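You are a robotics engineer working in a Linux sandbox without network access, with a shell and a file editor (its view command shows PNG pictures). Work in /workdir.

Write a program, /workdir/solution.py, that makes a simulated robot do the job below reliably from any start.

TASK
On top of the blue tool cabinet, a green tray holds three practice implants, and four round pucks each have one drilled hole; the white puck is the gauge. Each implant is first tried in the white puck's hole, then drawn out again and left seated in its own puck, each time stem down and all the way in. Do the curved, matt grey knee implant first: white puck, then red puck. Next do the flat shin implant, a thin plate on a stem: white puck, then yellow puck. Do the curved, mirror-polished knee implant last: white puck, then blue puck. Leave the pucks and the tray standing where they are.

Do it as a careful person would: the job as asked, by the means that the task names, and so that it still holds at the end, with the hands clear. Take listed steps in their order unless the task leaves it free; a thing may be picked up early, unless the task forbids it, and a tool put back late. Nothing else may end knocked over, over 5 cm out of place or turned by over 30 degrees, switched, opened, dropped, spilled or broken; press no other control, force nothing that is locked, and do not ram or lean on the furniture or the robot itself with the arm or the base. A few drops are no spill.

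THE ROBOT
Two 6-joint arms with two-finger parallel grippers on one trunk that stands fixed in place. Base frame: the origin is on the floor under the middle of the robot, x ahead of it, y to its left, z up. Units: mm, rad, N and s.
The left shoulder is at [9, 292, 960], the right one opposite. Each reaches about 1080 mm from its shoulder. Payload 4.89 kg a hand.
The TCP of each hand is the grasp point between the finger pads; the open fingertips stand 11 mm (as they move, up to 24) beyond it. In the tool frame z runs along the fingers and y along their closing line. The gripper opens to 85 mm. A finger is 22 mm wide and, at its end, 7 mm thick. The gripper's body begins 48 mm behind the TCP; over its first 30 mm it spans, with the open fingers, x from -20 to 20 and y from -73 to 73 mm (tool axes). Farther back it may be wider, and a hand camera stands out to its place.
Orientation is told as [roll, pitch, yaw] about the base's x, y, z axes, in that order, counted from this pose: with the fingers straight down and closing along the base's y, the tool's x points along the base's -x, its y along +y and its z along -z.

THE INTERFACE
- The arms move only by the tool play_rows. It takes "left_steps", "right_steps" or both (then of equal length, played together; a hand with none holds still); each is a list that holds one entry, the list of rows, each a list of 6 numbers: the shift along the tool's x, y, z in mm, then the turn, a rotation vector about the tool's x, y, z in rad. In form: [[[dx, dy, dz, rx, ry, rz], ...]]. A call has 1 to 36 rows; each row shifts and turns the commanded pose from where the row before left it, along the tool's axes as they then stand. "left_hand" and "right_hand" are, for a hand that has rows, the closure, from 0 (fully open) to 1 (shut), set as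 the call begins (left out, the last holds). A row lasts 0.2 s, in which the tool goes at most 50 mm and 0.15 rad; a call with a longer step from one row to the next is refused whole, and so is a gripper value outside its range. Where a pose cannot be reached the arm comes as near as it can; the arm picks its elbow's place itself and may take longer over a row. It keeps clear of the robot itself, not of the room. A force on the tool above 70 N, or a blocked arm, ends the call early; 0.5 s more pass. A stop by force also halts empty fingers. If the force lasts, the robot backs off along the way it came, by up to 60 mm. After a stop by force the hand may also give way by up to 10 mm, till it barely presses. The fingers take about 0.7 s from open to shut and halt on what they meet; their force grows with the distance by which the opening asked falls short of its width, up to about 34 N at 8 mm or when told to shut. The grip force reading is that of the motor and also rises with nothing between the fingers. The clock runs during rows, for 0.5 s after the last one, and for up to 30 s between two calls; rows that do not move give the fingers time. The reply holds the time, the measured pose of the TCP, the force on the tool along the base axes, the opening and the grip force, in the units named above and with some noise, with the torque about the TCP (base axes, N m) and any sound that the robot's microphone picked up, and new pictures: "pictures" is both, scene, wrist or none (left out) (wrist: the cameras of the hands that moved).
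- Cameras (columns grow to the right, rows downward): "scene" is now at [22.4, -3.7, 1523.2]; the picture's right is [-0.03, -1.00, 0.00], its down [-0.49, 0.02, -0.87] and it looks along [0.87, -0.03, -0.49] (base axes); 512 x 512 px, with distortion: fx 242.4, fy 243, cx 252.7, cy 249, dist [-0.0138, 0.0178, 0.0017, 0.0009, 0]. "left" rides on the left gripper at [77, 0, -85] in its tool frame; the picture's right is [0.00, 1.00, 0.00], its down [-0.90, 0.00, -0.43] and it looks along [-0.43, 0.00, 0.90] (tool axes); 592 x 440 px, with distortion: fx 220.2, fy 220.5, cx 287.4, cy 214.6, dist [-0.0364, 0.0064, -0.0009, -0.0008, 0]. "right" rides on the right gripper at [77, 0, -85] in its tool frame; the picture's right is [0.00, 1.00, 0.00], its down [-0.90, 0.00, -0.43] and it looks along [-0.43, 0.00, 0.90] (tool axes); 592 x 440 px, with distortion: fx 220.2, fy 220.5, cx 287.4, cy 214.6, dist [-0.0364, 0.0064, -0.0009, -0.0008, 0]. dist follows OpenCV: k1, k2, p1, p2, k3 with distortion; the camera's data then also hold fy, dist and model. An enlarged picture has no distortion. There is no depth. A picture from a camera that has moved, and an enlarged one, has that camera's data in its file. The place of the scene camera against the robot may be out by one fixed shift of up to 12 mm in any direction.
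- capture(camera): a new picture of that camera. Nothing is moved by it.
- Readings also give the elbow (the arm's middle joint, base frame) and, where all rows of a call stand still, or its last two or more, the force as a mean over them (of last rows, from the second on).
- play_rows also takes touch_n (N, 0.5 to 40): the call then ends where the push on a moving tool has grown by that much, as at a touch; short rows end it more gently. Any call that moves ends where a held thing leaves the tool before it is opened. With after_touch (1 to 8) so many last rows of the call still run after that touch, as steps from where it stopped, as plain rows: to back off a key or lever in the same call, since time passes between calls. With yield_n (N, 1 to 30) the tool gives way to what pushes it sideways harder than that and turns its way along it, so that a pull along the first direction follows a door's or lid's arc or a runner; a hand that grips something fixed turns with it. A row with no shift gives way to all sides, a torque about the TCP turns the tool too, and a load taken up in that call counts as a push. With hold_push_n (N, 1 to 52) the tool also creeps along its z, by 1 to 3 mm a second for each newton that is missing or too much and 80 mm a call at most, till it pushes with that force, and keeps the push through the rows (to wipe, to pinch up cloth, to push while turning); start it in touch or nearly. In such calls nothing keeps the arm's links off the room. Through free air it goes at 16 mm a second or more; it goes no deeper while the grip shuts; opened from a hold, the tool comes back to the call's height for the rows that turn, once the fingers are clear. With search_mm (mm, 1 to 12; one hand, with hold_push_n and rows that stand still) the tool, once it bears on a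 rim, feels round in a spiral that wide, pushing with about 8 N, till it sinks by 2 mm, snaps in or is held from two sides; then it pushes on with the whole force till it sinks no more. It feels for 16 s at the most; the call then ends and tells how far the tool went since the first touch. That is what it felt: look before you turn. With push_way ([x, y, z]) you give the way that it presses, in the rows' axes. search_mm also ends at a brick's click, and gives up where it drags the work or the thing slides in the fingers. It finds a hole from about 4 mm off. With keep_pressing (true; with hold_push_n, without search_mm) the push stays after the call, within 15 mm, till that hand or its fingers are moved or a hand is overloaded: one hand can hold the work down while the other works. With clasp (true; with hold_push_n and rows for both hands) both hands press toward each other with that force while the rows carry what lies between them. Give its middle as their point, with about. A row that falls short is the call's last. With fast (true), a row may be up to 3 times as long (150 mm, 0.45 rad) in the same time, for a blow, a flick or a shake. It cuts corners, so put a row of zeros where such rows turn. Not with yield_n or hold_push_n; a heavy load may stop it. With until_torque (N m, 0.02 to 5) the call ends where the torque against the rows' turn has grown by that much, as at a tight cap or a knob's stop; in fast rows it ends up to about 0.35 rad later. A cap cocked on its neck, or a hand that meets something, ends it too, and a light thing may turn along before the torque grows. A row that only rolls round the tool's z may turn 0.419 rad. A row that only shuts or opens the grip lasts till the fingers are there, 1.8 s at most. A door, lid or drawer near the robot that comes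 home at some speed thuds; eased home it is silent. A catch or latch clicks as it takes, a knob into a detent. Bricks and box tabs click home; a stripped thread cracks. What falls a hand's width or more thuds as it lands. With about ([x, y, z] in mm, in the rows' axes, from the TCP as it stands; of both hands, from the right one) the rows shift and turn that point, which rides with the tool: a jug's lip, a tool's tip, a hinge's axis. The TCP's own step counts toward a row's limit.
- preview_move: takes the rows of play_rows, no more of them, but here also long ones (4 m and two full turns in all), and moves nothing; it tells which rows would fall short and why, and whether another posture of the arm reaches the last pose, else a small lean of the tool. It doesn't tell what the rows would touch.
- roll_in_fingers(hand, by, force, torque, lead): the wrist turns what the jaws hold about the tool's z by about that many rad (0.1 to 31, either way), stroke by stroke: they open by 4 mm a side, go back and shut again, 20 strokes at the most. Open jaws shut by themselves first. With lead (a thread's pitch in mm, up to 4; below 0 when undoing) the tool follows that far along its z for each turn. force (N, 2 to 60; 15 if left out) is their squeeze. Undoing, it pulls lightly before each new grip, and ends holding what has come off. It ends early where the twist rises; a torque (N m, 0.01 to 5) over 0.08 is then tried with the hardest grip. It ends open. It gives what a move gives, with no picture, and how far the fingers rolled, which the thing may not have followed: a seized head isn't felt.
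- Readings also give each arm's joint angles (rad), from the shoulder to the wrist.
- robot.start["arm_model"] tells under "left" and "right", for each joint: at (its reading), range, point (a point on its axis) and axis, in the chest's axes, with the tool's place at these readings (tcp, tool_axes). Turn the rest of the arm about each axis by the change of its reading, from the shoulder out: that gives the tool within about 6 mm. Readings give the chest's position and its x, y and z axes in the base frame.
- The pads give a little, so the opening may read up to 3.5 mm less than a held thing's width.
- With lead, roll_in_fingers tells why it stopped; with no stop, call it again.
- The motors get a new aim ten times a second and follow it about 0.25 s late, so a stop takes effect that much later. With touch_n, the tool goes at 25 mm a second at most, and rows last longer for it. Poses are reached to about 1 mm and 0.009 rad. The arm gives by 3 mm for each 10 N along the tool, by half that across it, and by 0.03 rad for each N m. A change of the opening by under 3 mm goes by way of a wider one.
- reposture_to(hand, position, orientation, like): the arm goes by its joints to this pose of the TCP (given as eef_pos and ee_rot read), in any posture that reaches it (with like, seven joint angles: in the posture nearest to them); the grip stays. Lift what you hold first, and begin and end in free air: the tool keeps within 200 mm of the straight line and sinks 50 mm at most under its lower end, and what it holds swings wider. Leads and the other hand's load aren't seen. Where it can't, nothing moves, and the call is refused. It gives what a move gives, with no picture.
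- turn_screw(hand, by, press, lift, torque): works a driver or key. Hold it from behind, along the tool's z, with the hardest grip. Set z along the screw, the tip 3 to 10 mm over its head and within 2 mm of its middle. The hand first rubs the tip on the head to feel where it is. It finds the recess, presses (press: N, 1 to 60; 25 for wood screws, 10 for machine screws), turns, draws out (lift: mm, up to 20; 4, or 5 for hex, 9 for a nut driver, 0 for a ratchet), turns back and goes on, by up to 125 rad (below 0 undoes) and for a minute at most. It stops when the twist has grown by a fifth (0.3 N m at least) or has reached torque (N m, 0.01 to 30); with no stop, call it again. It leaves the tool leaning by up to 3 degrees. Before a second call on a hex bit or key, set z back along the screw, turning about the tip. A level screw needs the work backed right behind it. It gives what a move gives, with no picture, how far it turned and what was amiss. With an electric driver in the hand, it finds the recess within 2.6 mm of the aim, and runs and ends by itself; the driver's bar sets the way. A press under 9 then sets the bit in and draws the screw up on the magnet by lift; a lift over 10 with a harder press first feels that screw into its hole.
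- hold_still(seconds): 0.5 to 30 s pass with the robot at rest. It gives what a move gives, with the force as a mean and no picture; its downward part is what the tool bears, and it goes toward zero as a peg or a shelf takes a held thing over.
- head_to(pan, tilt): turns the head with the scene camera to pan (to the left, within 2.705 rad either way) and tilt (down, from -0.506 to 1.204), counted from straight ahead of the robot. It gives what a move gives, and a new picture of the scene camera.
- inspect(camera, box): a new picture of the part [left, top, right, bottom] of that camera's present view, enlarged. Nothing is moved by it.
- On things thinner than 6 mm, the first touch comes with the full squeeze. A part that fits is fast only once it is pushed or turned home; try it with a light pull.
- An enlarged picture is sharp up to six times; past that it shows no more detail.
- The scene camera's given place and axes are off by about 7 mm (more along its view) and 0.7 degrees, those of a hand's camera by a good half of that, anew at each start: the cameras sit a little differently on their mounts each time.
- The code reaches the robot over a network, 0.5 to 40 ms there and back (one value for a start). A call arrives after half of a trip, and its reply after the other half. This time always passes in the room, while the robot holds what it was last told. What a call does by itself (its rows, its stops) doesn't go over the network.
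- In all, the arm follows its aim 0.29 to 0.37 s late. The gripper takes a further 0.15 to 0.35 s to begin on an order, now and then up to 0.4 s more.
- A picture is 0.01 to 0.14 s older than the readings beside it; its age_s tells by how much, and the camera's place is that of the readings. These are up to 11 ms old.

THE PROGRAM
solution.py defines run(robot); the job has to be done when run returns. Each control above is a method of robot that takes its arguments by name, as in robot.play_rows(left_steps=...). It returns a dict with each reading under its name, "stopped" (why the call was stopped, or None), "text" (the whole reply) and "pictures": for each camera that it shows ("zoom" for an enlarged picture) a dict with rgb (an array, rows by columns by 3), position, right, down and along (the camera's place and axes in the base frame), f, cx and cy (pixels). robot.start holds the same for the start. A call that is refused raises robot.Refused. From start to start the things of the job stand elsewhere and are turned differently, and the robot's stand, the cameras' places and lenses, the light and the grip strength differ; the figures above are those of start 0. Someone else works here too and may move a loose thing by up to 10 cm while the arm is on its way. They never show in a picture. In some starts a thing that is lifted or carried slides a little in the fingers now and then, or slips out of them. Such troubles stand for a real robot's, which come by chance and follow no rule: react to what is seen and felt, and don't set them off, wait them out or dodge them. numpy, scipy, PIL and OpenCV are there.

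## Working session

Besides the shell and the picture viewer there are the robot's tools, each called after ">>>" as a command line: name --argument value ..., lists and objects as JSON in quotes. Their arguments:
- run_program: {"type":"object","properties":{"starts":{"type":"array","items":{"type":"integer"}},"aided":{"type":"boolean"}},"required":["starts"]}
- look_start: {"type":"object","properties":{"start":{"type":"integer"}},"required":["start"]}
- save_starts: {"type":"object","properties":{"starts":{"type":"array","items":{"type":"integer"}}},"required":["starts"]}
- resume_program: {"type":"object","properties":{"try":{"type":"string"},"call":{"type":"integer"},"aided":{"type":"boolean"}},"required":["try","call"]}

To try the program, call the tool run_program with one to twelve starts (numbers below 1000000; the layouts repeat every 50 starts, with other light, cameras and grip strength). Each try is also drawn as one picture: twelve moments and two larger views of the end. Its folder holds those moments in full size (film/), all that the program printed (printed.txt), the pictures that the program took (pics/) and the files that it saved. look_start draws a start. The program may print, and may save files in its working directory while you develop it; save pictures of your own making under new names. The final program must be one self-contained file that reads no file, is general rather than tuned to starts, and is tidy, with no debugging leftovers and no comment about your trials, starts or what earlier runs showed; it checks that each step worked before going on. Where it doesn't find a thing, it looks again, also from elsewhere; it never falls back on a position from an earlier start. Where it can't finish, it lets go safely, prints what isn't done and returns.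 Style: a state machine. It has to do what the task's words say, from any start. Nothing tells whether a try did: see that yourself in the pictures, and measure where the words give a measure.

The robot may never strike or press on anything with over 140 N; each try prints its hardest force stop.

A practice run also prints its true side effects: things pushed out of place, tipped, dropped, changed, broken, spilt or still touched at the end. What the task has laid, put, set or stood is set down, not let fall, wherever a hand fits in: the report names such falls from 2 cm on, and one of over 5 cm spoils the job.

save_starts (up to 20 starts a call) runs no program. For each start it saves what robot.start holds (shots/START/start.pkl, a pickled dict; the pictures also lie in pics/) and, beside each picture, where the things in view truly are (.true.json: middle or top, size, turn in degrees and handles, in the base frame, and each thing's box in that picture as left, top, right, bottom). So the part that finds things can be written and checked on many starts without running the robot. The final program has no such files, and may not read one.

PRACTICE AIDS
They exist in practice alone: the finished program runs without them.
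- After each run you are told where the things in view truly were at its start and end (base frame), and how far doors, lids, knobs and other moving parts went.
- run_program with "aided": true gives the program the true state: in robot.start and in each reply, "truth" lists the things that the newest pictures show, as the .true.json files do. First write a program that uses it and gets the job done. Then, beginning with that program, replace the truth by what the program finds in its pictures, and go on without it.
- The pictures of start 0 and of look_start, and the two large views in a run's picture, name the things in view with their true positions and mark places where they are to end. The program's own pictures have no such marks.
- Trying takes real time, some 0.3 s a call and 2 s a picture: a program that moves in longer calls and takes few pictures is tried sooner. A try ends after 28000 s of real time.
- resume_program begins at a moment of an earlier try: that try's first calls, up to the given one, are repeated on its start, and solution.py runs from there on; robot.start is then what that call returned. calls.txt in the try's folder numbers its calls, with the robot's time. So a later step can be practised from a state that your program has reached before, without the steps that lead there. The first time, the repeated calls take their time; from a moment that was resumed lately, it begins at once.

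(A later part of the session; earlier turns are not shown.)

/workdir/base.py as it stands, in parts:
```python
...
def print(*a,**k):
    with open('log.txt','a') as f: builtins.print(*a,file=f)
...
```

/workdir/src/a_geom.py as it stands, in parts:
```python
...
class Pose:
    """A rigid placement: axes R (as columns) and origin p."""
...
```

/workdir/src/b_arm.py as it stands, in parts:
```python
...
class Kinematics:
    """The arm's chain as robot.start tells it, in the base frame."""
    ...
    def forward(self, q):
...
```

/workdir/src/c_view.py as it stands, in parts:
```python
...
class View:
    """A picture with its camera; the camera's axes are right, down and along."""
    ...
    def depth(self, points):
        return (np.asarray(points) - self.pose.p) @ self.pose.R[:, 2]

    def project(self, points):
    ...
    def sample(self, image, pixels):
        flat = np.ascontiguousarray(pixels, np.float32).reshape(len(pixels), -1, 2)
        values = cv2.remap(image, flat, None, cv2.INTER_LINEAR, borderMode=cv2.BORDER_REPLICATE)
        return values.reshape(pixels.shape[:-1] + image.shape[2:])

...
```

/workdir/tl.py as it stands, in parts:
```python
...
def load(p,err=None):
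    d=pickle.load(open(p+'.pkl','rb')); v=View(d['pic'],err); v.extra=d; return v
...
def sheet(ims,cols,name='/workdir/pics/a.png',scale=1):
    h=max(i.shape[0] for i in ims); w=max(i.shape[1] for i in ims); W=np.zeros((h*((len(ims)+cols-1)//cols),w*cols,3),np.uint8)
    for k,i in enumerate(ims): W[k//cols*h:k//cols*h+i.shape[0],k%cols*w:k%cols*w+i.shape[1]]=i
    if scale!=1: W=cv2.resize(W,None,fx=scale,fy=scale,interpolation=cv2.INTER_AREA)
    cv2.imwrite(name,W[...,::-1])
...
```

```bash
cd /workdir && cat t_model.py t_cal2.py e6.py
```

```text
from tl import *
import os
from scipy.spatial import cKDTree
D='runs/009_start0/'
def stem(zc,rc,zt,top): return lathe([(5,0),(6,1),(6,zc),(rc,zt),(rc,top)],sides=24)
def knee(p):
    R,zc,a0,a1,W,ry,rr,groove,sig,nw,na,rc,taper,rc2,ny,nr,zcone,rcone,zin,xin,din=p
    a0,a1,na=np.radians([a0,a1,na])
    e=np.array([0,.4,1.3,3,5.5,9])/28
    a=np.r_[a0+e,np.radians([-74,-66,-58,-50,-42]),na-np.array([6,3.6,1.8,.6,0])/28,np.radians(np.linspace(-9,90,12)),a1-e[::-1]]
    t=np.linspace(0,np.pi/2,5); tubes=[]
    for side in (1,-1):
        rings=[]
        for k in a:
            end=min(k-a0,a1-k)*28; r0=rc if k<0 else rc2
            corner=r0*(1-np.sqrt(max(0,1-(1-min(end/9,1))**2)))
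            depth=np.clip((na-k)*28/9,0,1); open_=np.sqrt(1-(1-depth)**2)
            yi=nw*open_+(corner if k<0 else 0); yo=W-corner
            rin=min((zin-zc)/max(np.cos(k),.1),xin/max(abs(np.sin(k)),.1),din/max(np.cos(abs(k)-np.pi/4),.1))
            scale=min(1,(yo-yi)/(ry+ny+2))
            y=np.r_[yo-ry*scale*(1-np.cos(t)),np.linspace(yo-ry*scale,yi+ny*open_*scale+.5,7)[1:-1],yi+(ny*open_*scale+.5)*(1-np.cos(t[::-1]))]
            drop=np.r_[rr*(1-np.sin(t)),np.zeros(5),nr*open_*(1-np.sin(t[::-1]))]
            r=R-groove*np.exp(-(y/sig)**2)-drop-taper*(1-min(end/6,1))**2
            y=np.r_[yi,yo,y]; r=np.r_[rin,rin,np.maximum(r,rin+.3)]
            rings.append(np.c_[r*np.sin(k),side*y,zc+r*np.cos(k)])
        tubes.append(np.array(rings))
    return tubes+[stem(zcone,rcone,66.5,69)]
def shin(p):
    ax,ay,cx,apex,slope,z0,z1,rim,zf,zc,rc,fy,fz,fa,ex=p
    t=np.linspace(0,2*np.pi,48,endpoint=False)
    y=ay*np.sign(np.sin(t))*np.abs(np.sin(t))**ex; x=cx+ax*np.sign(np.cos(t))*np.abs(np.cos(t))**ex; x=np.maximum(x,apex-slope*np.abs(y))
    o=np.c_[x,y]; tg=unit(np.roll(o,-1,0)-np.roll(o,1,0)); inner=o+rim*np.c_[-tg[:,1],tg[:,0]]
    plate=np.concatenate([prism(o,(z0,z1)),prism(inner,(z1,zf))])
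    fins=[upright((0,0,0),s*(np.pi/2+fa))(np.concatenate([block((3,-1.3,fz),(6,1.3,fz))[:1],block((3,-1.3,z0),(fy,1.3,z0))[:1]])) for s in (1,-1)]
    return [plate,stem(zc,rc,44,46)]+fins
def tray(p):
    X,Y,H,w,fl,r,q,sx,sy,top=p
    def rect(a,b,z): return block((-a,-b,z),(a,b,z))[0]
    return [np.array([rect(X,Y,0),rect(X,Y,H),rect(X-w,Y-w,H),rect(X-w,Y-w,fl)])]+[lathe([(r,fl-1),(r,top-.8),(r-.8,top),(q+1,top),(q,top-1),(q,fl)],(i*sx,j*sy),24) for i in (-1,1) for j in (-1,0,1)]
def puck(p): return [lathe([(44.6,0),(46,1.4),(46,18.6),(44.6,20),(16,20),(16,45.1),(15.1,46),(7.9,46),(6.9,45),(6.9,20)],sides=48)]
def flat(mk,p): return np.concatenate([t.reshape(-1,3) for t in mk(p)])
O={'puck':[puck,np.zeros(0),np.array([588.6,187.7,960]),['Rw0','Rw1','Rw3','Rw5'],.5],
 'knee':[knee,np.array([28.75,49.3,-103.9,117,29.9,6.7,2.6,2,9.5,8.7,-14.7,6.7,1.45,8.5,5.7,1.6,56.7,9.5,68.8,21.8,20.3]),np.array([638.1,-185.2,968]),[f'K{i}' for i in range(12) if os.path.exists(D+f'K{i}.pkl')],.5],
 'shin':[shin,np.array([22,34.8,0,-15,.45,45.5,52,2.3,49.5,33,9,22,33,.25,.85]),np.array([723.1,-100.2,968]),['S1','S2','S3','S4','Sopen'],.5],
 'tray':[tray,np.array([87.5,130,26.5,5.5,8,14,7,42.5,85,34]),np.array([680.5,-100.2,960]),['T1','K1','K2','K6','K7','S1','S4','Sopen'],1.]}
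err=Pose(*pickle.load(open('err1.pkl','rb'))['R']); VV={}
P0={n:o[1].copy() for n,o in O.items()}; S={}
for it,reach in enumerate([1,1,1,.8,.7,.6,.5,.5,.4,.4,.4,.4,.3,.3]):
    n=6+sum(3+len(o[1]) for o in O.values()); A=[];B=[];W=[]; c=6; prior=np.full(n,.02); cols={}; G=[]
    for name,(mk,par,pos,views,cell) in O.items():
        if len(par) or it==0: S[name]=Solid(mk(par),cell=cell)
    for name,(mk,par,pos,views,cell) in O.items():
        s=S[name]; v0=flat(mk,par); tree=cKDTree(v0); cols[name]=c
        dv=np.stack([(flat(mk,par+1e-3*e)-v0)/1e-3 for e in np.eye(len(par))],-1) if len(par) else np.zeros((len(v0),3,0))
        prior[c+3:c+3+len(par)]=(3 if it>1 else 1e6)*np.maximum(np.abs(dv).max((0,1)),.2)**2 if len(par) else 0
        if name in('knee','shin'): prior[c+2]=1e6
        if name=='shin': prior[c+3+7]=1e6; prior[c+3+6]=1e6
        for vn in views:
            v=VV.setdefault(vn,None) or load(D+vn); VV[vn]=v; v.pose=v.told@err
            i,k,l,rim=s.edges(v.pose.p-pos,name!='puck'); X=s.points[i]+pos; ok=v.shows(X)
            for m,o2 in O.items():
                if m!=name: ok&=~S[m].hides(X-o2[2],v.pose.p-o2[2])
            if name=='knee': ok&=np.abs(s.points[i][:,1])>.05
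            i,k,l,X=i[ok],k[ok],l[ok],X[ok]
            r,w=v.nearest_edges(X,k,reach); J=np.zeros((len(X),n)); J[:,c:c+3]=k
            kc=k@v.pose.R; J[:,:3]=-kc; J[:,3:6]=-np.cross(v.pose.inverse()(X),kc)/200
            dd,ii=tree.query(s.points[i],2); ww=1/(dd+1e-3); ww/=ww.sum(1,keepdims=True)
            J[:,c+3:c+3+len(par)]=np.einsum('ij,ijk->ik',k,(dv[ii]*ww[...,None,None]).sum(1))
            A.append(J);B.append(r);W.append(w*l);G+=[name]*len(r)
        c+=3+len(par)
    A,B,W=map(np.concatenate,(A,B,W)); x=np.zeros(n); G=np.array(G)
    for _ in range(6):
        w=W/(1+((B-A@x)/(reach*.6))**2); x=np.linalg.solve(A.T@(A*w[:,None])+np.diag(prior),A.T@(w*B))
    err=err@Pose(x[:3],turn(x[3:6]/200))
    for name,o in O.items(): c=cols[name]; o[2]=o[2]+x[c:c+3]; o[1]=o[1]+x[c+3:c+3+len(o[1])]
print(err.p,np.degrees(turn_vector(err.R)))
for name,o in O.items(): print(name,o[2],o[1],np.median(np.abs(B-A@x)[G==name]).round(3))
pickle.dump({'R':(err.p,err.R),'L':pickle.load(open('err0.pkl','rb'))['L']},open('err1.pkl','wb'))
sheet([draw(VV[k],[(S[m],Pose(O[m][2])) for m in ms]) for k,ms in [('S1',['shin']),('S2',['shin']),('S4',['shin'])]],3)
from tl import *
import os
D='runs/009_start0/'
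def puck(p): 
    R,h,r,H,q,c,c2=p
    return [lathe([(R-c,0),(R,c),(R,h-c),(R-c,h),(r,h),(r,H-c2),(r-c2,H),(q+1,H),(q,H-1),(q,20)],sides=48)]
def flatpts(mk,p): return np.concatenate([t.reshape(-1,3) for t in mk(p)])
from scipy.spatial import cKDTree
out={}
for h in 'LR':
  par=np.array([46,20,16,46,7,1.5,1.]); pos=np.array([589,188,960.]); err=Pose()
  V=[load(D+f'{h}w{i}') for i in range(6) if os.path.exists(D+f'{h}w{i}.pkl')]
  for it,reach in enumerate([5,4,3,2,1.5,1,.7,.5,.4,.3,.3,.3,.3,.3]):
    if it==0 or it>5: S=Solid(puck(par),cell=0.5)
    v0=flatpts(puck,par); tree=cKDTree(v0); dv=np.stack([(flatpts(puck,par+1e-3*e)-v0)/1e-3 for e in np.eye(len(par))],-1)
    A=[];B=[];W=[];I=[]
    for n,v in enumerate(V):
        v.pose=v.told@err; P=Pose(pos)
        i,k,l,rim=S.edges(P.inverse()(v.pose.p),False); X=P(S.points[i]); ok=v.shows(X); i,k,l,X=i[ok],k[ok],l[ok],X[ok]
        r,w=v.nearest_edges(X,k,reach)
        J=np.zeros((len(X),9+len(par))); J[:,:3]=k
        kc=k@v.pose.R; Xc=v.pose.inverse()(X); o=3
        J[:,o:o+3]=-kc; J[:,o+3:o+6]=-np.cross(Xc,kc)/200
        if it>4: J[:,9:]=np.einsum('ij,ijk->ik',k,dv[tree.query(S.points[i])[1]])
        A.append(J);B.append(r);W.append(w*l);I.append(np.full(len(r),n))
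    A,B,W,I=map(np.concatenate,(A,B,W,I)); x=np.zeros(A.shape[1])
    for _ in range(6):
        w=W/(1+((B-A@x)/(reach*.6))**2); x=np.linalg.solve(A.T@(A*w[:,None])+.02*np.eye(len(x)),A.T@(w*B))
    pos+=x[:3]; par+=x[9:]
    err=err@Pose(x[o:o+3],turn(x[o+3:o+6]/200))
  print(h,pos,par,np.median(np.abs(B-A@x)).round(3),err.p,np.degrees(turn_vector(err.R)))
  for n in range(len(V)):
    m=I==n; a=A[m][:,:2]; print('   view',n,np.linalg.solve(a.T@(a*w[m,None]),a.T@(w*B)[m]),np.median(np.abs(B[m])).round(3))
  out[h]=(err.p,err.R)
pickle.dump(out,open('err0.pkl','wb'))
def travel(a,pose,zmin=1130):
    z=max(a.aim.p[2],pose.p[2],zmin)
    path=[a.aim.at_height(z),pose.at_height(z),pose]
    if a.chain.follow(a.joints,a.pose,path) is None: log('skip',pose.p); return False
    r=a.move(path,rest=1); st(a,str(r)); return r is None
def view(a,T,dist,elev,yaw,name,mm=60):
    R=leaning(elev-0.444,yaw); T=np.array(T,float)
    p=T-dist*(R@CAMERA_MOUNT.R[:,2])-R@CAMERA_MOUNT.p
    if travel(a,Pose(p,R)): keep(name,a.close_up(T[None],mm))
def run(robot):
    L,Rr=Arm(robot,'left'),Arm(robot,'right')
    matt=np.array([639,-185,1015.]); white=np.array([589,188,985.]); shin=np.array([725,-100,1000.])
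    for i,(d,e,y) in enumerate([(200,0.9,0),(200,0.9,-1.2),(200,0.0,0),(220,0.45,1.2),(220,0.3,-1.8),(260,1.2,-0.6)]):
        view(L,white,d,e,y,f'Lw{i}')
    travel(L,Pose([400,430,1250],leaning(0,0)))
    for i,(d,e,y) in enumerate([(200,0.9,0),(200,0.9,1.2),(200,0.0,0.5),(220,0.45,-0.6),(220,0.3,2.0),(260,1.2,0.6)]):
        view(Rr,white,d,e,y,f'Rw{i}')
    for i,(d,e,y) in enumerate([(170,0,0),(170,0.5,0),(170,1.0,0),(180,1.45,0),(180,1.45,0.8),(180,1.45,1.57),(170,1.0,1.57),(170,0.8,0.8),(170,0.7,2.4),(170,0.8,3.0),(170,0.3,1.57),(170,0.6,-0.8)]):
        view(Rr,matt,d,e,y,f'K{i}',42)
    for i,(d,e,y) in enumerate([(170,0,0),(180,1.0,0),(180,1.35,0),(180,1.35,1.57),(180,0.7,2.3)]):
        view(Rr,shin,d,e,y,f'S{i}',38)
    view(Rr,[681,-100,980],300,0.6,0.5,'T1',125)
    view(Rr,[681,-100,980],300,0,0,'T0',125)
    travel(Rr,Pose([725,-100,1022],leaning(.45,1.57)))
    keep('Sopen',Rr.close_up(shin[None],50))
    Rr.grip(0); st(Rr,'grip')
    keep('Sshut',Rr.close_up(shin[None],50),tool=(Rr.pose.p,Rr.pose.R))
    Rr.move(Rr.aim.raised(100),step=20,rest=3); st(Rr,'lift')
    keep('Slift',Rr.close_up(shin[None]+[0,0,95],45),tool=(Rr.pose.p,Rr.pose.R))
    travel(Rr,Pose([600,-30,1200],leaning(.45,0)))
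    travel(L,Pose([600,100,1220],leaning(1.13,-1.57)))
    for i,y in enumerate([0,0.8,1.57,-0.6]):
        travel(Rr,Pose([600,-30,1200],leaning(.45,y)))
        keep(f'Sside{i}',L.close_up(np.array([[600,-30,1175.]]),42),tool=(Rr.pose.p,Rr.pose.R))
        if i in (0,2): keep(f'Hand{i}',L.close_up(np.array([[570,-30,1270.]]),140),tool=(Rr.pose.p,Rr.pose.R))
```

View /workdir/start0/pics/000_scene.png

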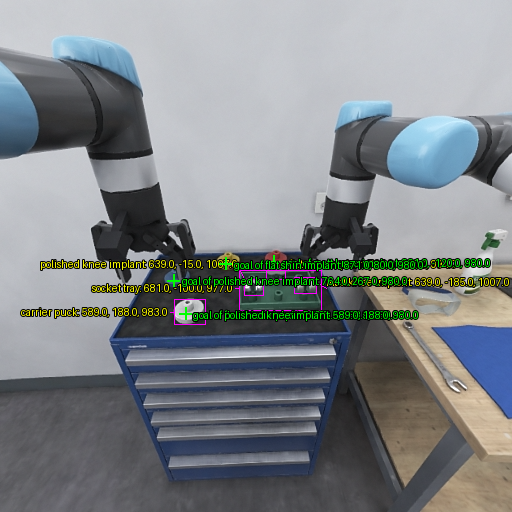

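```bash
cd /workdir && cat mont.py && ls runs/009_start0 | tr '\n' ' ' && python -c "
import json;d=json.load(open('shots/1/pics/000_scene.true.json'));print(json.dumps(d)[:2500])"; python mont.py pics/a.png 3 runs/009_start0/{K1,K3,S1,S2,Sshut,Hand0}.png
```

```text
import sys
from PIL import Image, ImageDraw
out=sys.argv[1]; cols=int(sys.argv[2]); fs=sys.argv[3:]
ims=[Image.open(f).convert('RGB') for f in fs]
w=max(i.width for i in ims); h=max(i.height for i in ims)
W=Image.new('RGB',(w*cols,h*((len(ims)+cols-1)//cols)))
for k,i in enumerate(ims):
    ImageDraw.Draw(i).text((3,3),'/'.join(fs[k].split('/')[-2:]),fill=(255,255,0))
    W.paste(i,((k%cols)*w,(k//cols)*h))
W.save(out)
Hand0.pkl Hand0.png Hand2.pkl Hand2.png K0.pkl K0.png K1.pkl K1.png K10.pkl K10.png K11.pkl K11.png K2.pkl K2.png K3.pkl K3.png K4.pkl K4.png K5.pkl K5.png K6.pkl K6.png K7.pkl K7.png K8.pkl K8.png K9.pkl K9.png Lw0.pkl Lw0.png Lw1.pkl Lw1.png Lw2.pkl Lw2.png Lw3.pkl Lw3.png Lw4.pkl Lw4.png Lw5.pkl Lw5.png Rw0.pkl Rw0.png Rw1.pkl Rw1.png Rw3.pkl Rw3.png Rw5.pkl Rw5.png S1.pkl S1.png S2.pkl S2.png S3.pkl S3.png S4.pkl S4.png Slift.pkl Slift.png Sopen.pkl Sopen.png Sshut.pkl Sshut.png Sside0.pkl Sside0.png Sside1.pkl Sside1.png Sside2.pkl Sside2.png Sside3.pkl Sside3.png T1.pkl T1.png calls.txt film film.png log.txt pics printed.txt solution.py {"time_s": 0.0, "things": [{"name": "matt knee implant", "centre": [593.0, -285.0, 1007.0], "size": [60.0, 57.0, 78.0], "yaw": 90.0, "tilt": 0, "foot_top_z": [968.0, 1046.0], "box": [282, 274, 304, 291]}, {"name": "white puck socket", "top": [533.0, 46.0, 980.0], "size": [14.0, 14.0], "yaw": -146.0}, {"name": "red puck socket", "top": [808.0, -251.0, 980.0], "size": [14.0, 14.0], "yaw": -151.0}, {"name": "flat shin implant", "centre": [679.0, -200.0, 994.0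], "size": [70.0, 43.0, 52.0], "yaw": 90.0, "tilt": 0, "foot_top_z": [968.0, 1020.0], "box": [253, 268, 271, 279]}, {"name": "yellow puck socket", "top": [823.0, -70.0, 980.0], "size": [14.0, 14.0], "yaw": -7.0}, {"name": "polished knee implant", "centre": [593.0, -115.0, 1007.0], "size": [60.0, 57.0, 78.0], "yaw": 90.0, "tilt": 0, "foot_top_z": [968.0, 1046.0], "box": [233, 281, 254, 299]}, {"name": "blue puck socket", "top": [747.0, 118.0, 980.0], "size": [14.0, 14.0], "yaw": 29.0}, {"name": "socket tray", "centre": [635.0, -200.0, 977.0], "size": [260.0, 175.0, 34.0], "yaw": 90.0, "tilt": 0, "foot_top_z": [960.0, 994.0], "box": [226, 268, 309, 315]}, {"name": "carrier puck", "centre": [533.0, 46.0, 983.0], "size": [92.0, 92.0, 46.0], "yaw": -146.0, "tilt": 0, "foot_top_z": [960.0, 1006.0], "box": [179, 309, 211, 337]}, {"name": "carrier puck", "centre": [808.0, -251.0, 983.0], "size": [92.0, 92.0, 46.0], "yaw": -151.0, "tilt": 0, "foot_top_z": [960.0, 1006.0], "box": [256, 253, 277, 269]}, {"name": "top tool cabinet drawer", "centre": [560.0, -50.0, 863.0], "handles": [[400.0, -50.0, 912.0]], "moves": "slides", "axis": [-1.0, 0.0, 0.0], "now": 0.0, "shut_open": [0.0, 375.0], "box": [112, 334, 333, 398]}, {"name": "carrier puck", "centre": [747.0, 118.0, 983.0], "size": [92.0, 92.0, 46.0], "yaw": 29.0, "tilt": 0, "foot_top_z": [960.0, 1006.0], "box": [163, 274, 186, 292]}]}
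```

View /workdir/pics/a.png

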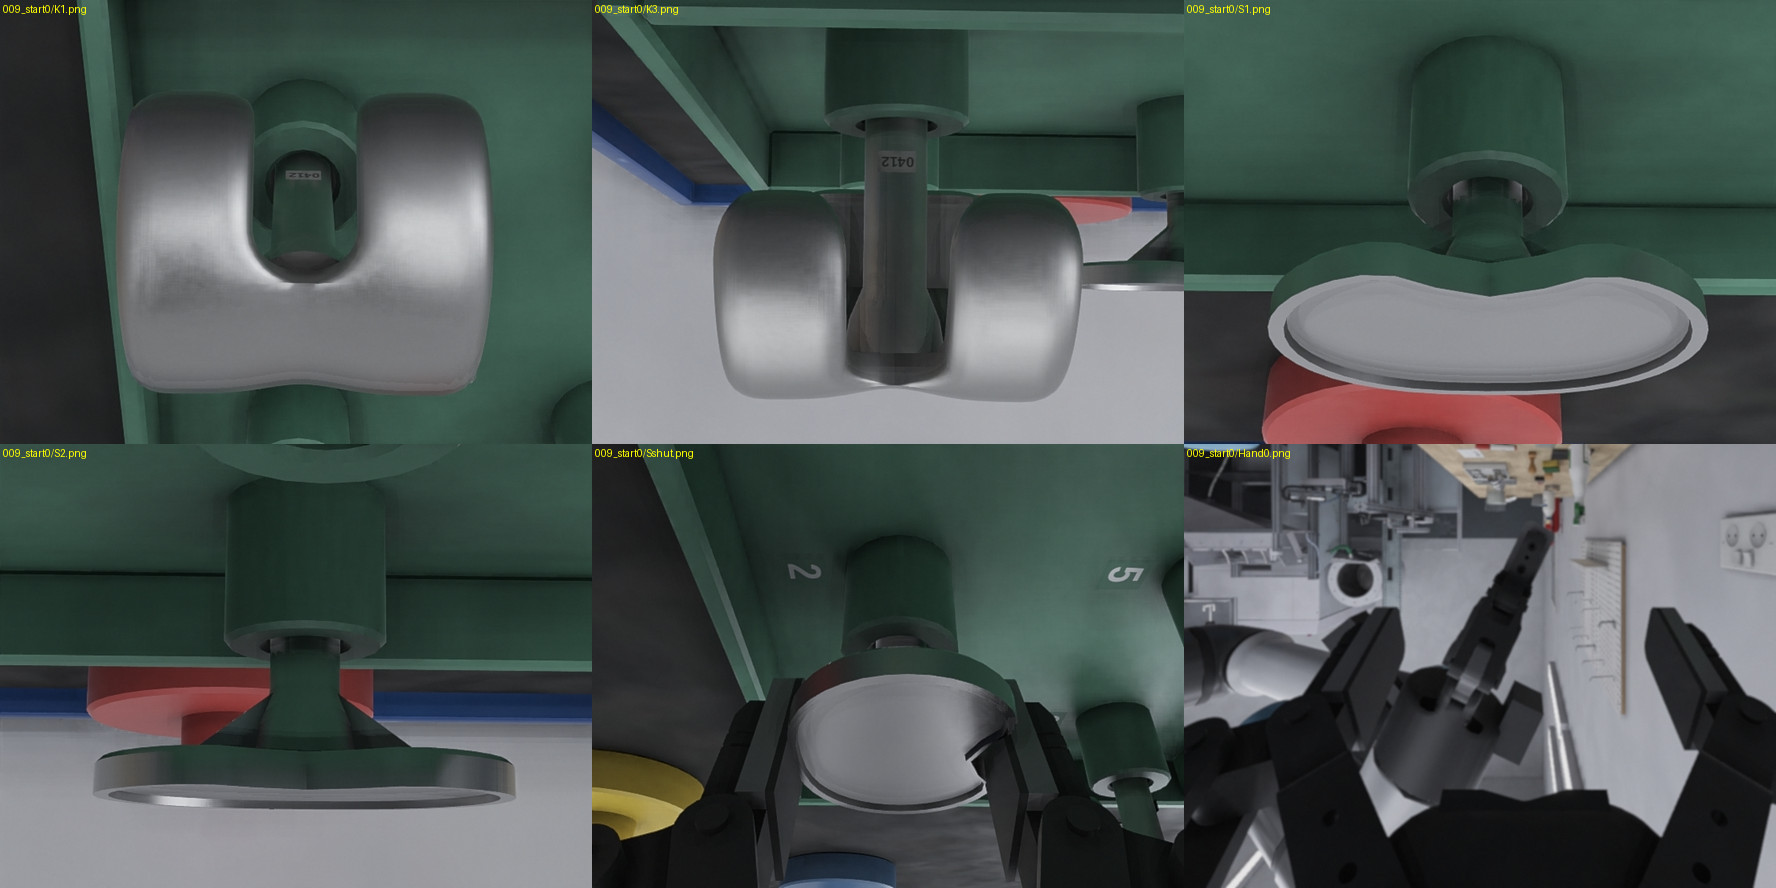

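```bash
cd /workdir && df -h . | tail -1 && python -c "
from tl import *
s=pickle.load(open('shots/0/start.pkl','rb'))
print([k for k in s])
for side in ('left','right'):
    k=Kinematics(s['arm_model'][side],Pose(s['chest position'],np.array(s['chest axes']).T))
    print(side,k.low,k.high); t,p,a=k.forward(np.array(s[side+'_joint angles'])[k.used]); print(np.c_[p,a],t.p)
"; cat runs/009_start0/calls.txt | tail -5 | cut -c1-300; python mont.py pics/a.png 3 runs/009_start0/{Hand2,Sside0,Sside2,Sopen,T1,Lw0}.png
```

```text
/dev/vda        252G  1.7G   80G   3% /
['stopped', 'text', 'time', 'left_eef_pos', 'left_ee_rot', 'left_ft_force', 'left_moment', 'left_gripper_width', 'left_finger_force', 'left_joint angles', 'left_elbow', 'right_eef_pos', 'right_ee_rot', 'right_ft_force', 'right_moment', 'right_gripper_width', 'right_finger_force', 'right_joint angles', 'right_elbow', 'chest position', 'chest axes', 'head pan, tilt', 'pictures', 'arm_model']
left [-2.97 -1.66  0.03 -1.15 -2.97 -3.05] [2.97 1.95 2.86 4.76 2.97 3.05]
[[  59.9   419.8   960.      0.      0.     -1.  ]
 [   9.39  291.41  960.      0.37    0.93    0.  ]
 [ -30.94  448.01 1374.26    0.37    0.93    0.  ]
 [ 306.8   315.15 1522.53   -0.37   -0.93   -0.  ]
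 [ 260.19  196.96 1522.53    0.93   -0.37   -0.  ]
 [ 353.28  160.33 1422.51   -0.     -0.      1.  ]] [ 353.34  160.34 1280.51]
right [-2.97 -1.66  0.03 -1.15 -2.97 -3.05] [2.97 1.95 2.86 4.76 2.97 3.05]
[[  59.9  -420.2   960.      0.      0.      1.  ]
 [  24.72 -286.8   960.     -0.26    0.97    0.  ]
 [   5.25 -427.4  1381.45   -0.26    0.97    0.  ]
 [ 373.93 -330.13 1472.25    0.26   -0.97   -0.  ]
 [ 341.54 -207.33 1472.25   -0.97   -0.26   -0.  ]
 [ 438.45 -181.74 1372.46    0.      0.     -1.  ]] [ 438.77 -181.74 1230.46]
69 122.9 s play_rows
70 122.9 s inspect
71 123.0 s inspect
72 127.5 s play_rows
73 127.6 s inspect
```

View /workdir/pics/a.png

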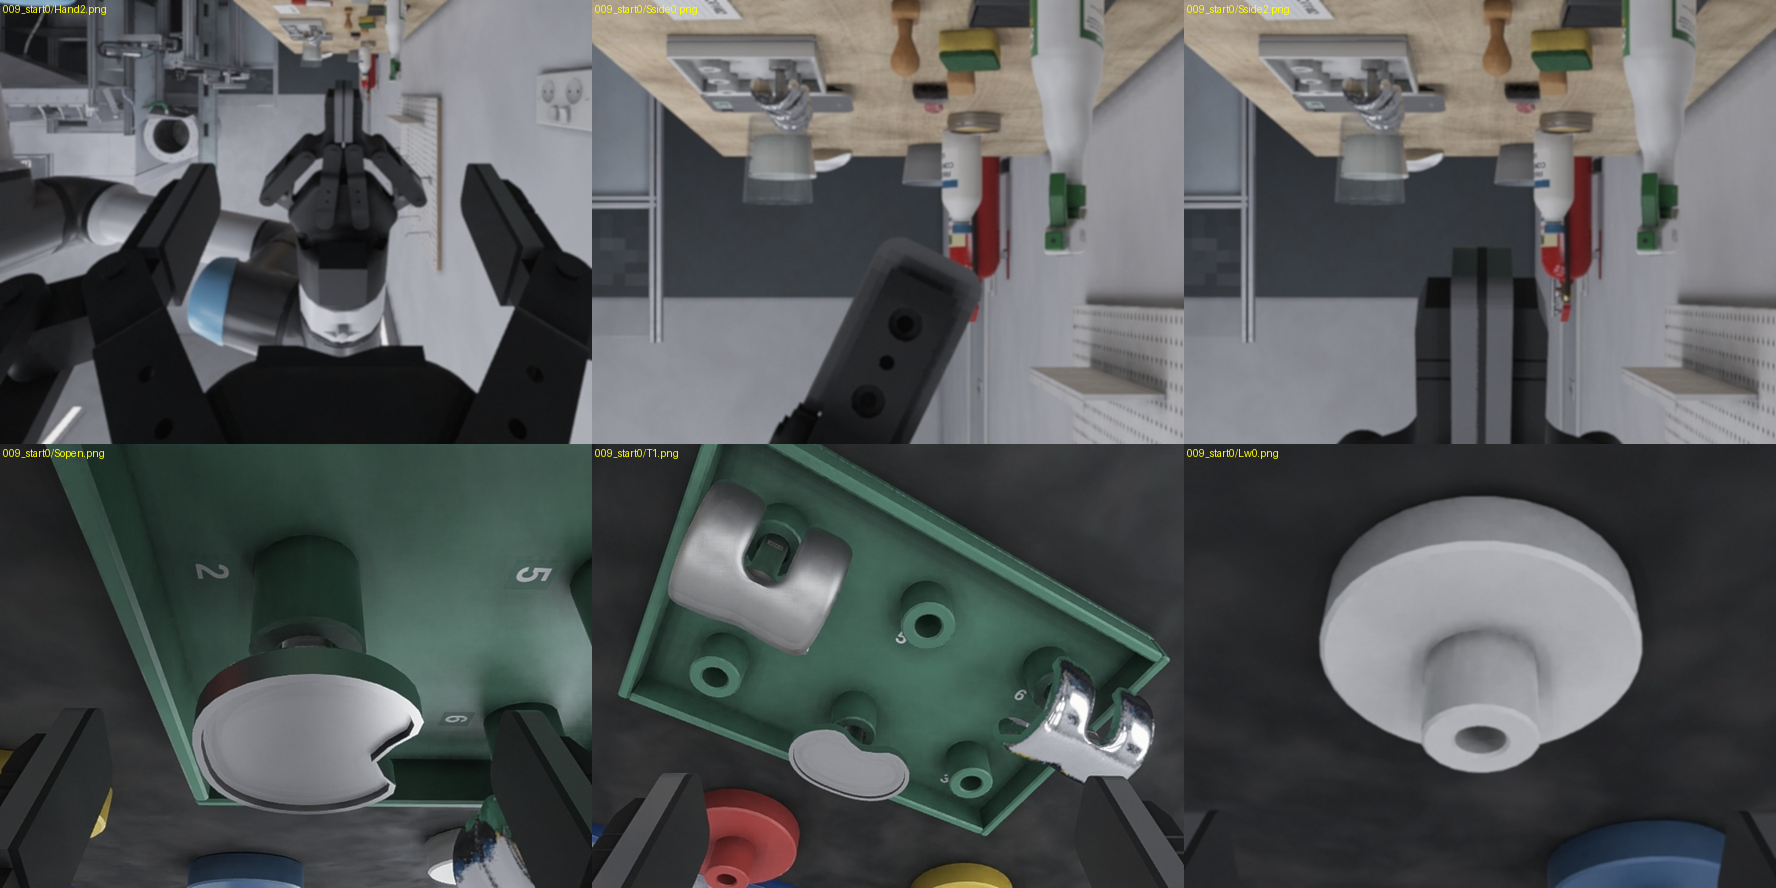

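```bash
cd /workdir && cat > t_hand.py <<'EOF'
from tl import *
D='runs/009_start0/'
E={k:Pose(*v) for k,v in pickle.load(open('err1.pkl','rb')).items()}
def hand_boxes(opening):
    half=opening/2; tip=11+(np.sqrt(57**2-(half-4.5)**2)-42.5)*13/14.3
    boxes=[((-20,-38,-80),(20,38,-48)),((-38,-38,-150),(38,38,-66)),((38,-23,-128),(95,23,-76))]
    for s in (-1,1):
        for x,a,b,z0,z1 in ((11,half,half+7.5,tip-38,tip),(8,half,half+14,tip-38,tip-6),(14,half-3,half+31,tip-56,tip-38),(20,0,max(half+31,64),-100,tip-52)):
            boxes.append(((-x,min(s*a,s*b),z0),(x,max(s*a,s*b),z1)))
    return np.array(boxes,float)
def wire(im,v,tool,boxes,sc):
    for lo,hi in boxes:
        c=np.array(list(itertools.product(*zip(lo,hi))))
        for i in range(8):
            for j in (1,2,4):
                if not i&j:
                    X=tool(np.linspace(c[i],c[i|j],10)); X=X[v.depth(X)>15]
                    if len(X)>1: cv2.polylines(im,[((v.project(X)+.5)*sc).astype(np.int32)],False,(255,60,60),1)
ims=[]
for n in ('Hand0','Hand2'):
    v=load(D+n,E['L']); im=cv2.resize((255*(v.rgb/255)**.55).astype(np.uint8),None,fx=3,fy=3,interpolation=cv2.INTER_CUBIC); wire(im,v,Pose(*v.extra['tool']),hand_boxes(0),3); ims.append(im[:1100,550:1450])
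sheet(ims,2)
EOF
python t_hand.py
```

```text
(no output)
```

View /workdir/pics/a.png

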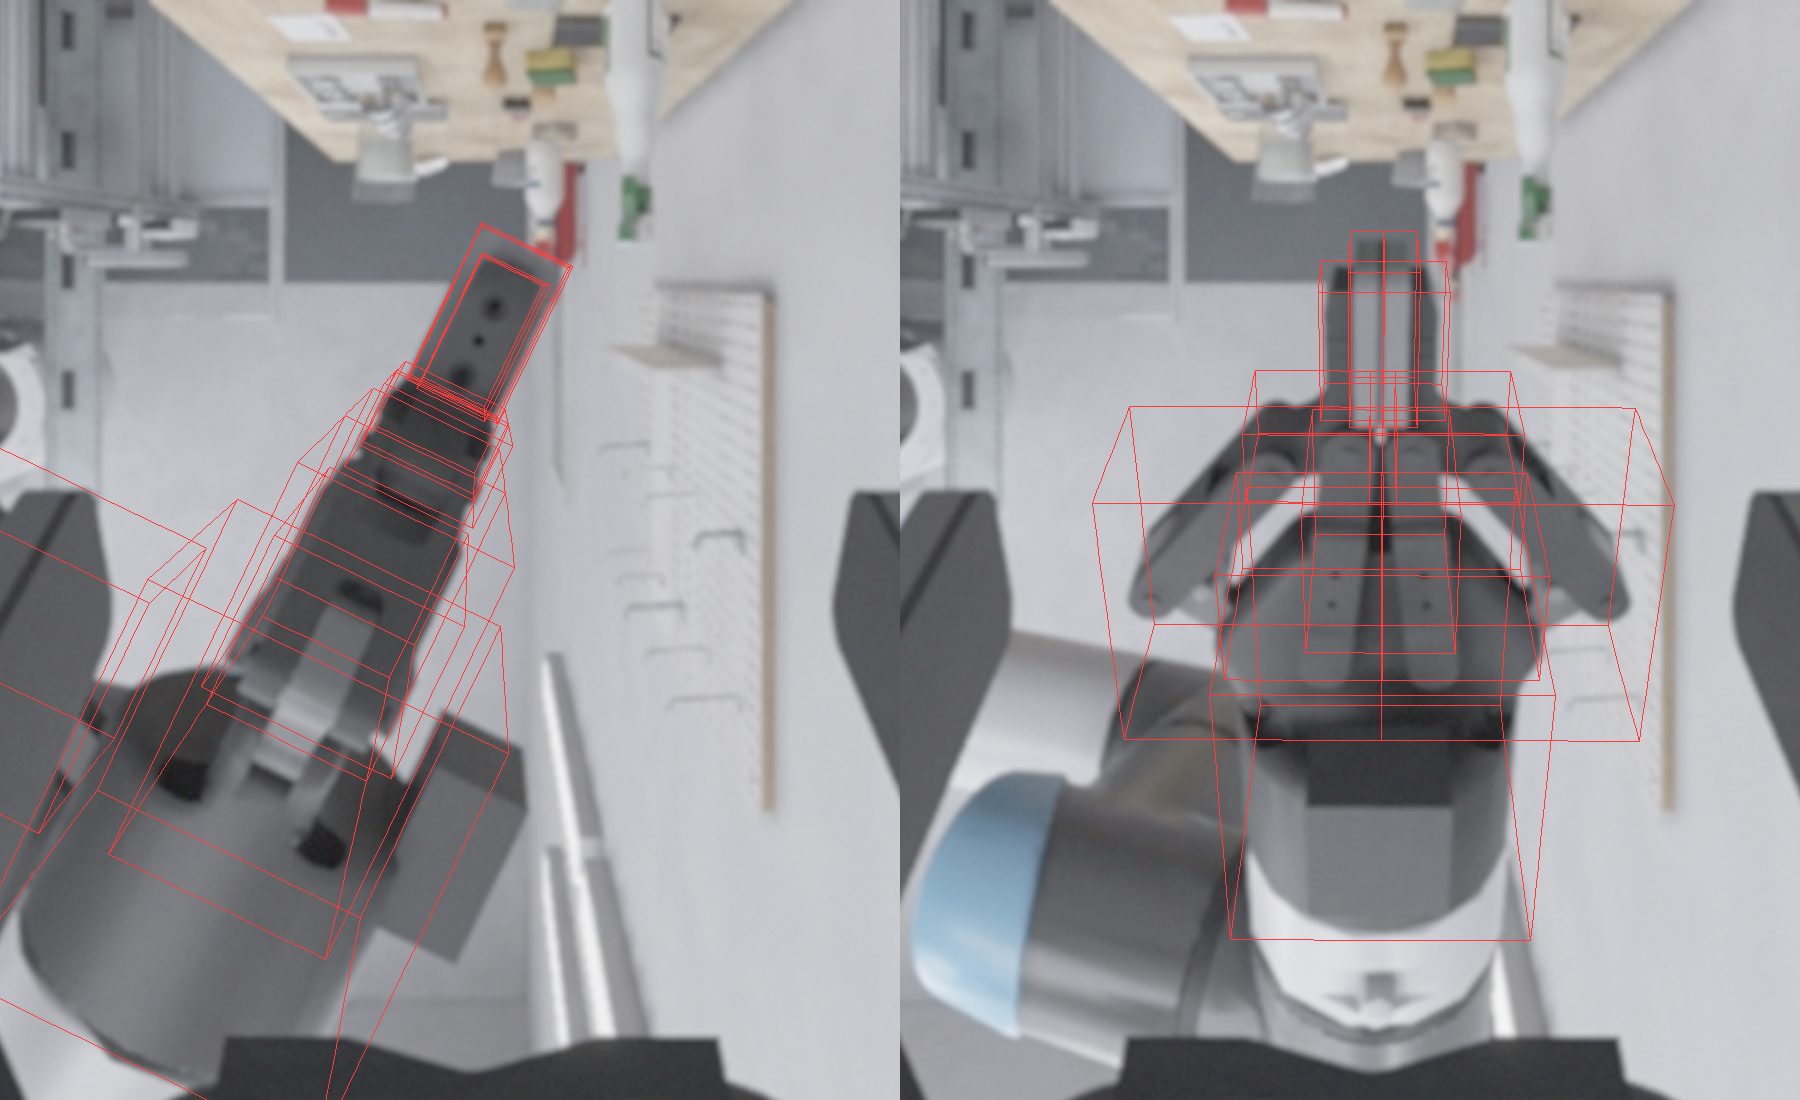

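```bash
cd /workdir && cat > t_col.py <<'EOF'
from tl import *
ims=[]; stats={}
for s in range(30):
    st=pickle.load(open(f'shots/{s}/start.pkl','rb')); v=View(st['pictures']['scene'])
    T={t['name']:t for t in json.load(open(f'shots/{s}/pics/000_scene.true.json'))['things']}
    X,Y=np.meshgrid(np.arange(1100,350,-2.5),np.arange(550,-550,-2.5),indexing='ij')
    G=np.stack([X,Y,X*0+975],-1); o=v.sample(v.rgb,v.project(G)); 
    if s%2==0 and s<24: ims.append(o)
    for n in ('white','red','yellow','blue'):
        if n+' puck socket' in T:
            c=T[n+' puck socket']['top']; m=np.hypot(X-c[0],Y-c[1])<28
            stats.setdefault(n,[]).append(np.median(o[m],0))
    if 'socket tray' in T:
        c=T['socket tray']['centre']; m=(abs(X-c[0])<70)&(abs(Y-c[1])<110); stats.setdefault('tray',[]).append(np.median(o[m],0))
for n,a in stats.items():
    a=np.array(a); h=cv2.cvtColor(a[None].astype(np.uint8),cv2.COLOR_RGB2HSV)[0]; print(n,len(a),'rgb',np.median(a,0),'hsv',np.percentile(h,[5,25,50,75,95],axis=0).T.astype(int).tolist())
sheet(ims,4)
EOF
python t_col.py
```

```text
white 30 rgb [192. 190. 193.] hsv [[10, 30, 100, 105, 115], [3, 5, 8, 13, 26], [175, 183, 194, 206, 224]]
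red 30 rgb [132.25  59.5   59.  ] hsv [[0, 0, 0, 1, 99], [131, 140, 143, 149, 158], [105, 121, 132, 141, 157]]
yellow 30 rgb [166.5 144.5  62. ] hsv [[21, 23, 24, 25, 26], [146, 155, 159, 162, 169], [143, 151, 166, 171, 194]]
blue 30 rgb [ 62.    85.75 115.  ] hsv [[104, 106, 106, 107, 108], [92, 109, 117, 123, 131], [87, 101, 115, 120, 130]]
tray 28 rgb [59.5 89.5 78.5] hsv [[70, 75, 78, 80, 82], [68, 80, 84, 86, 92], [79, 80, 89, 98, 102]]
```

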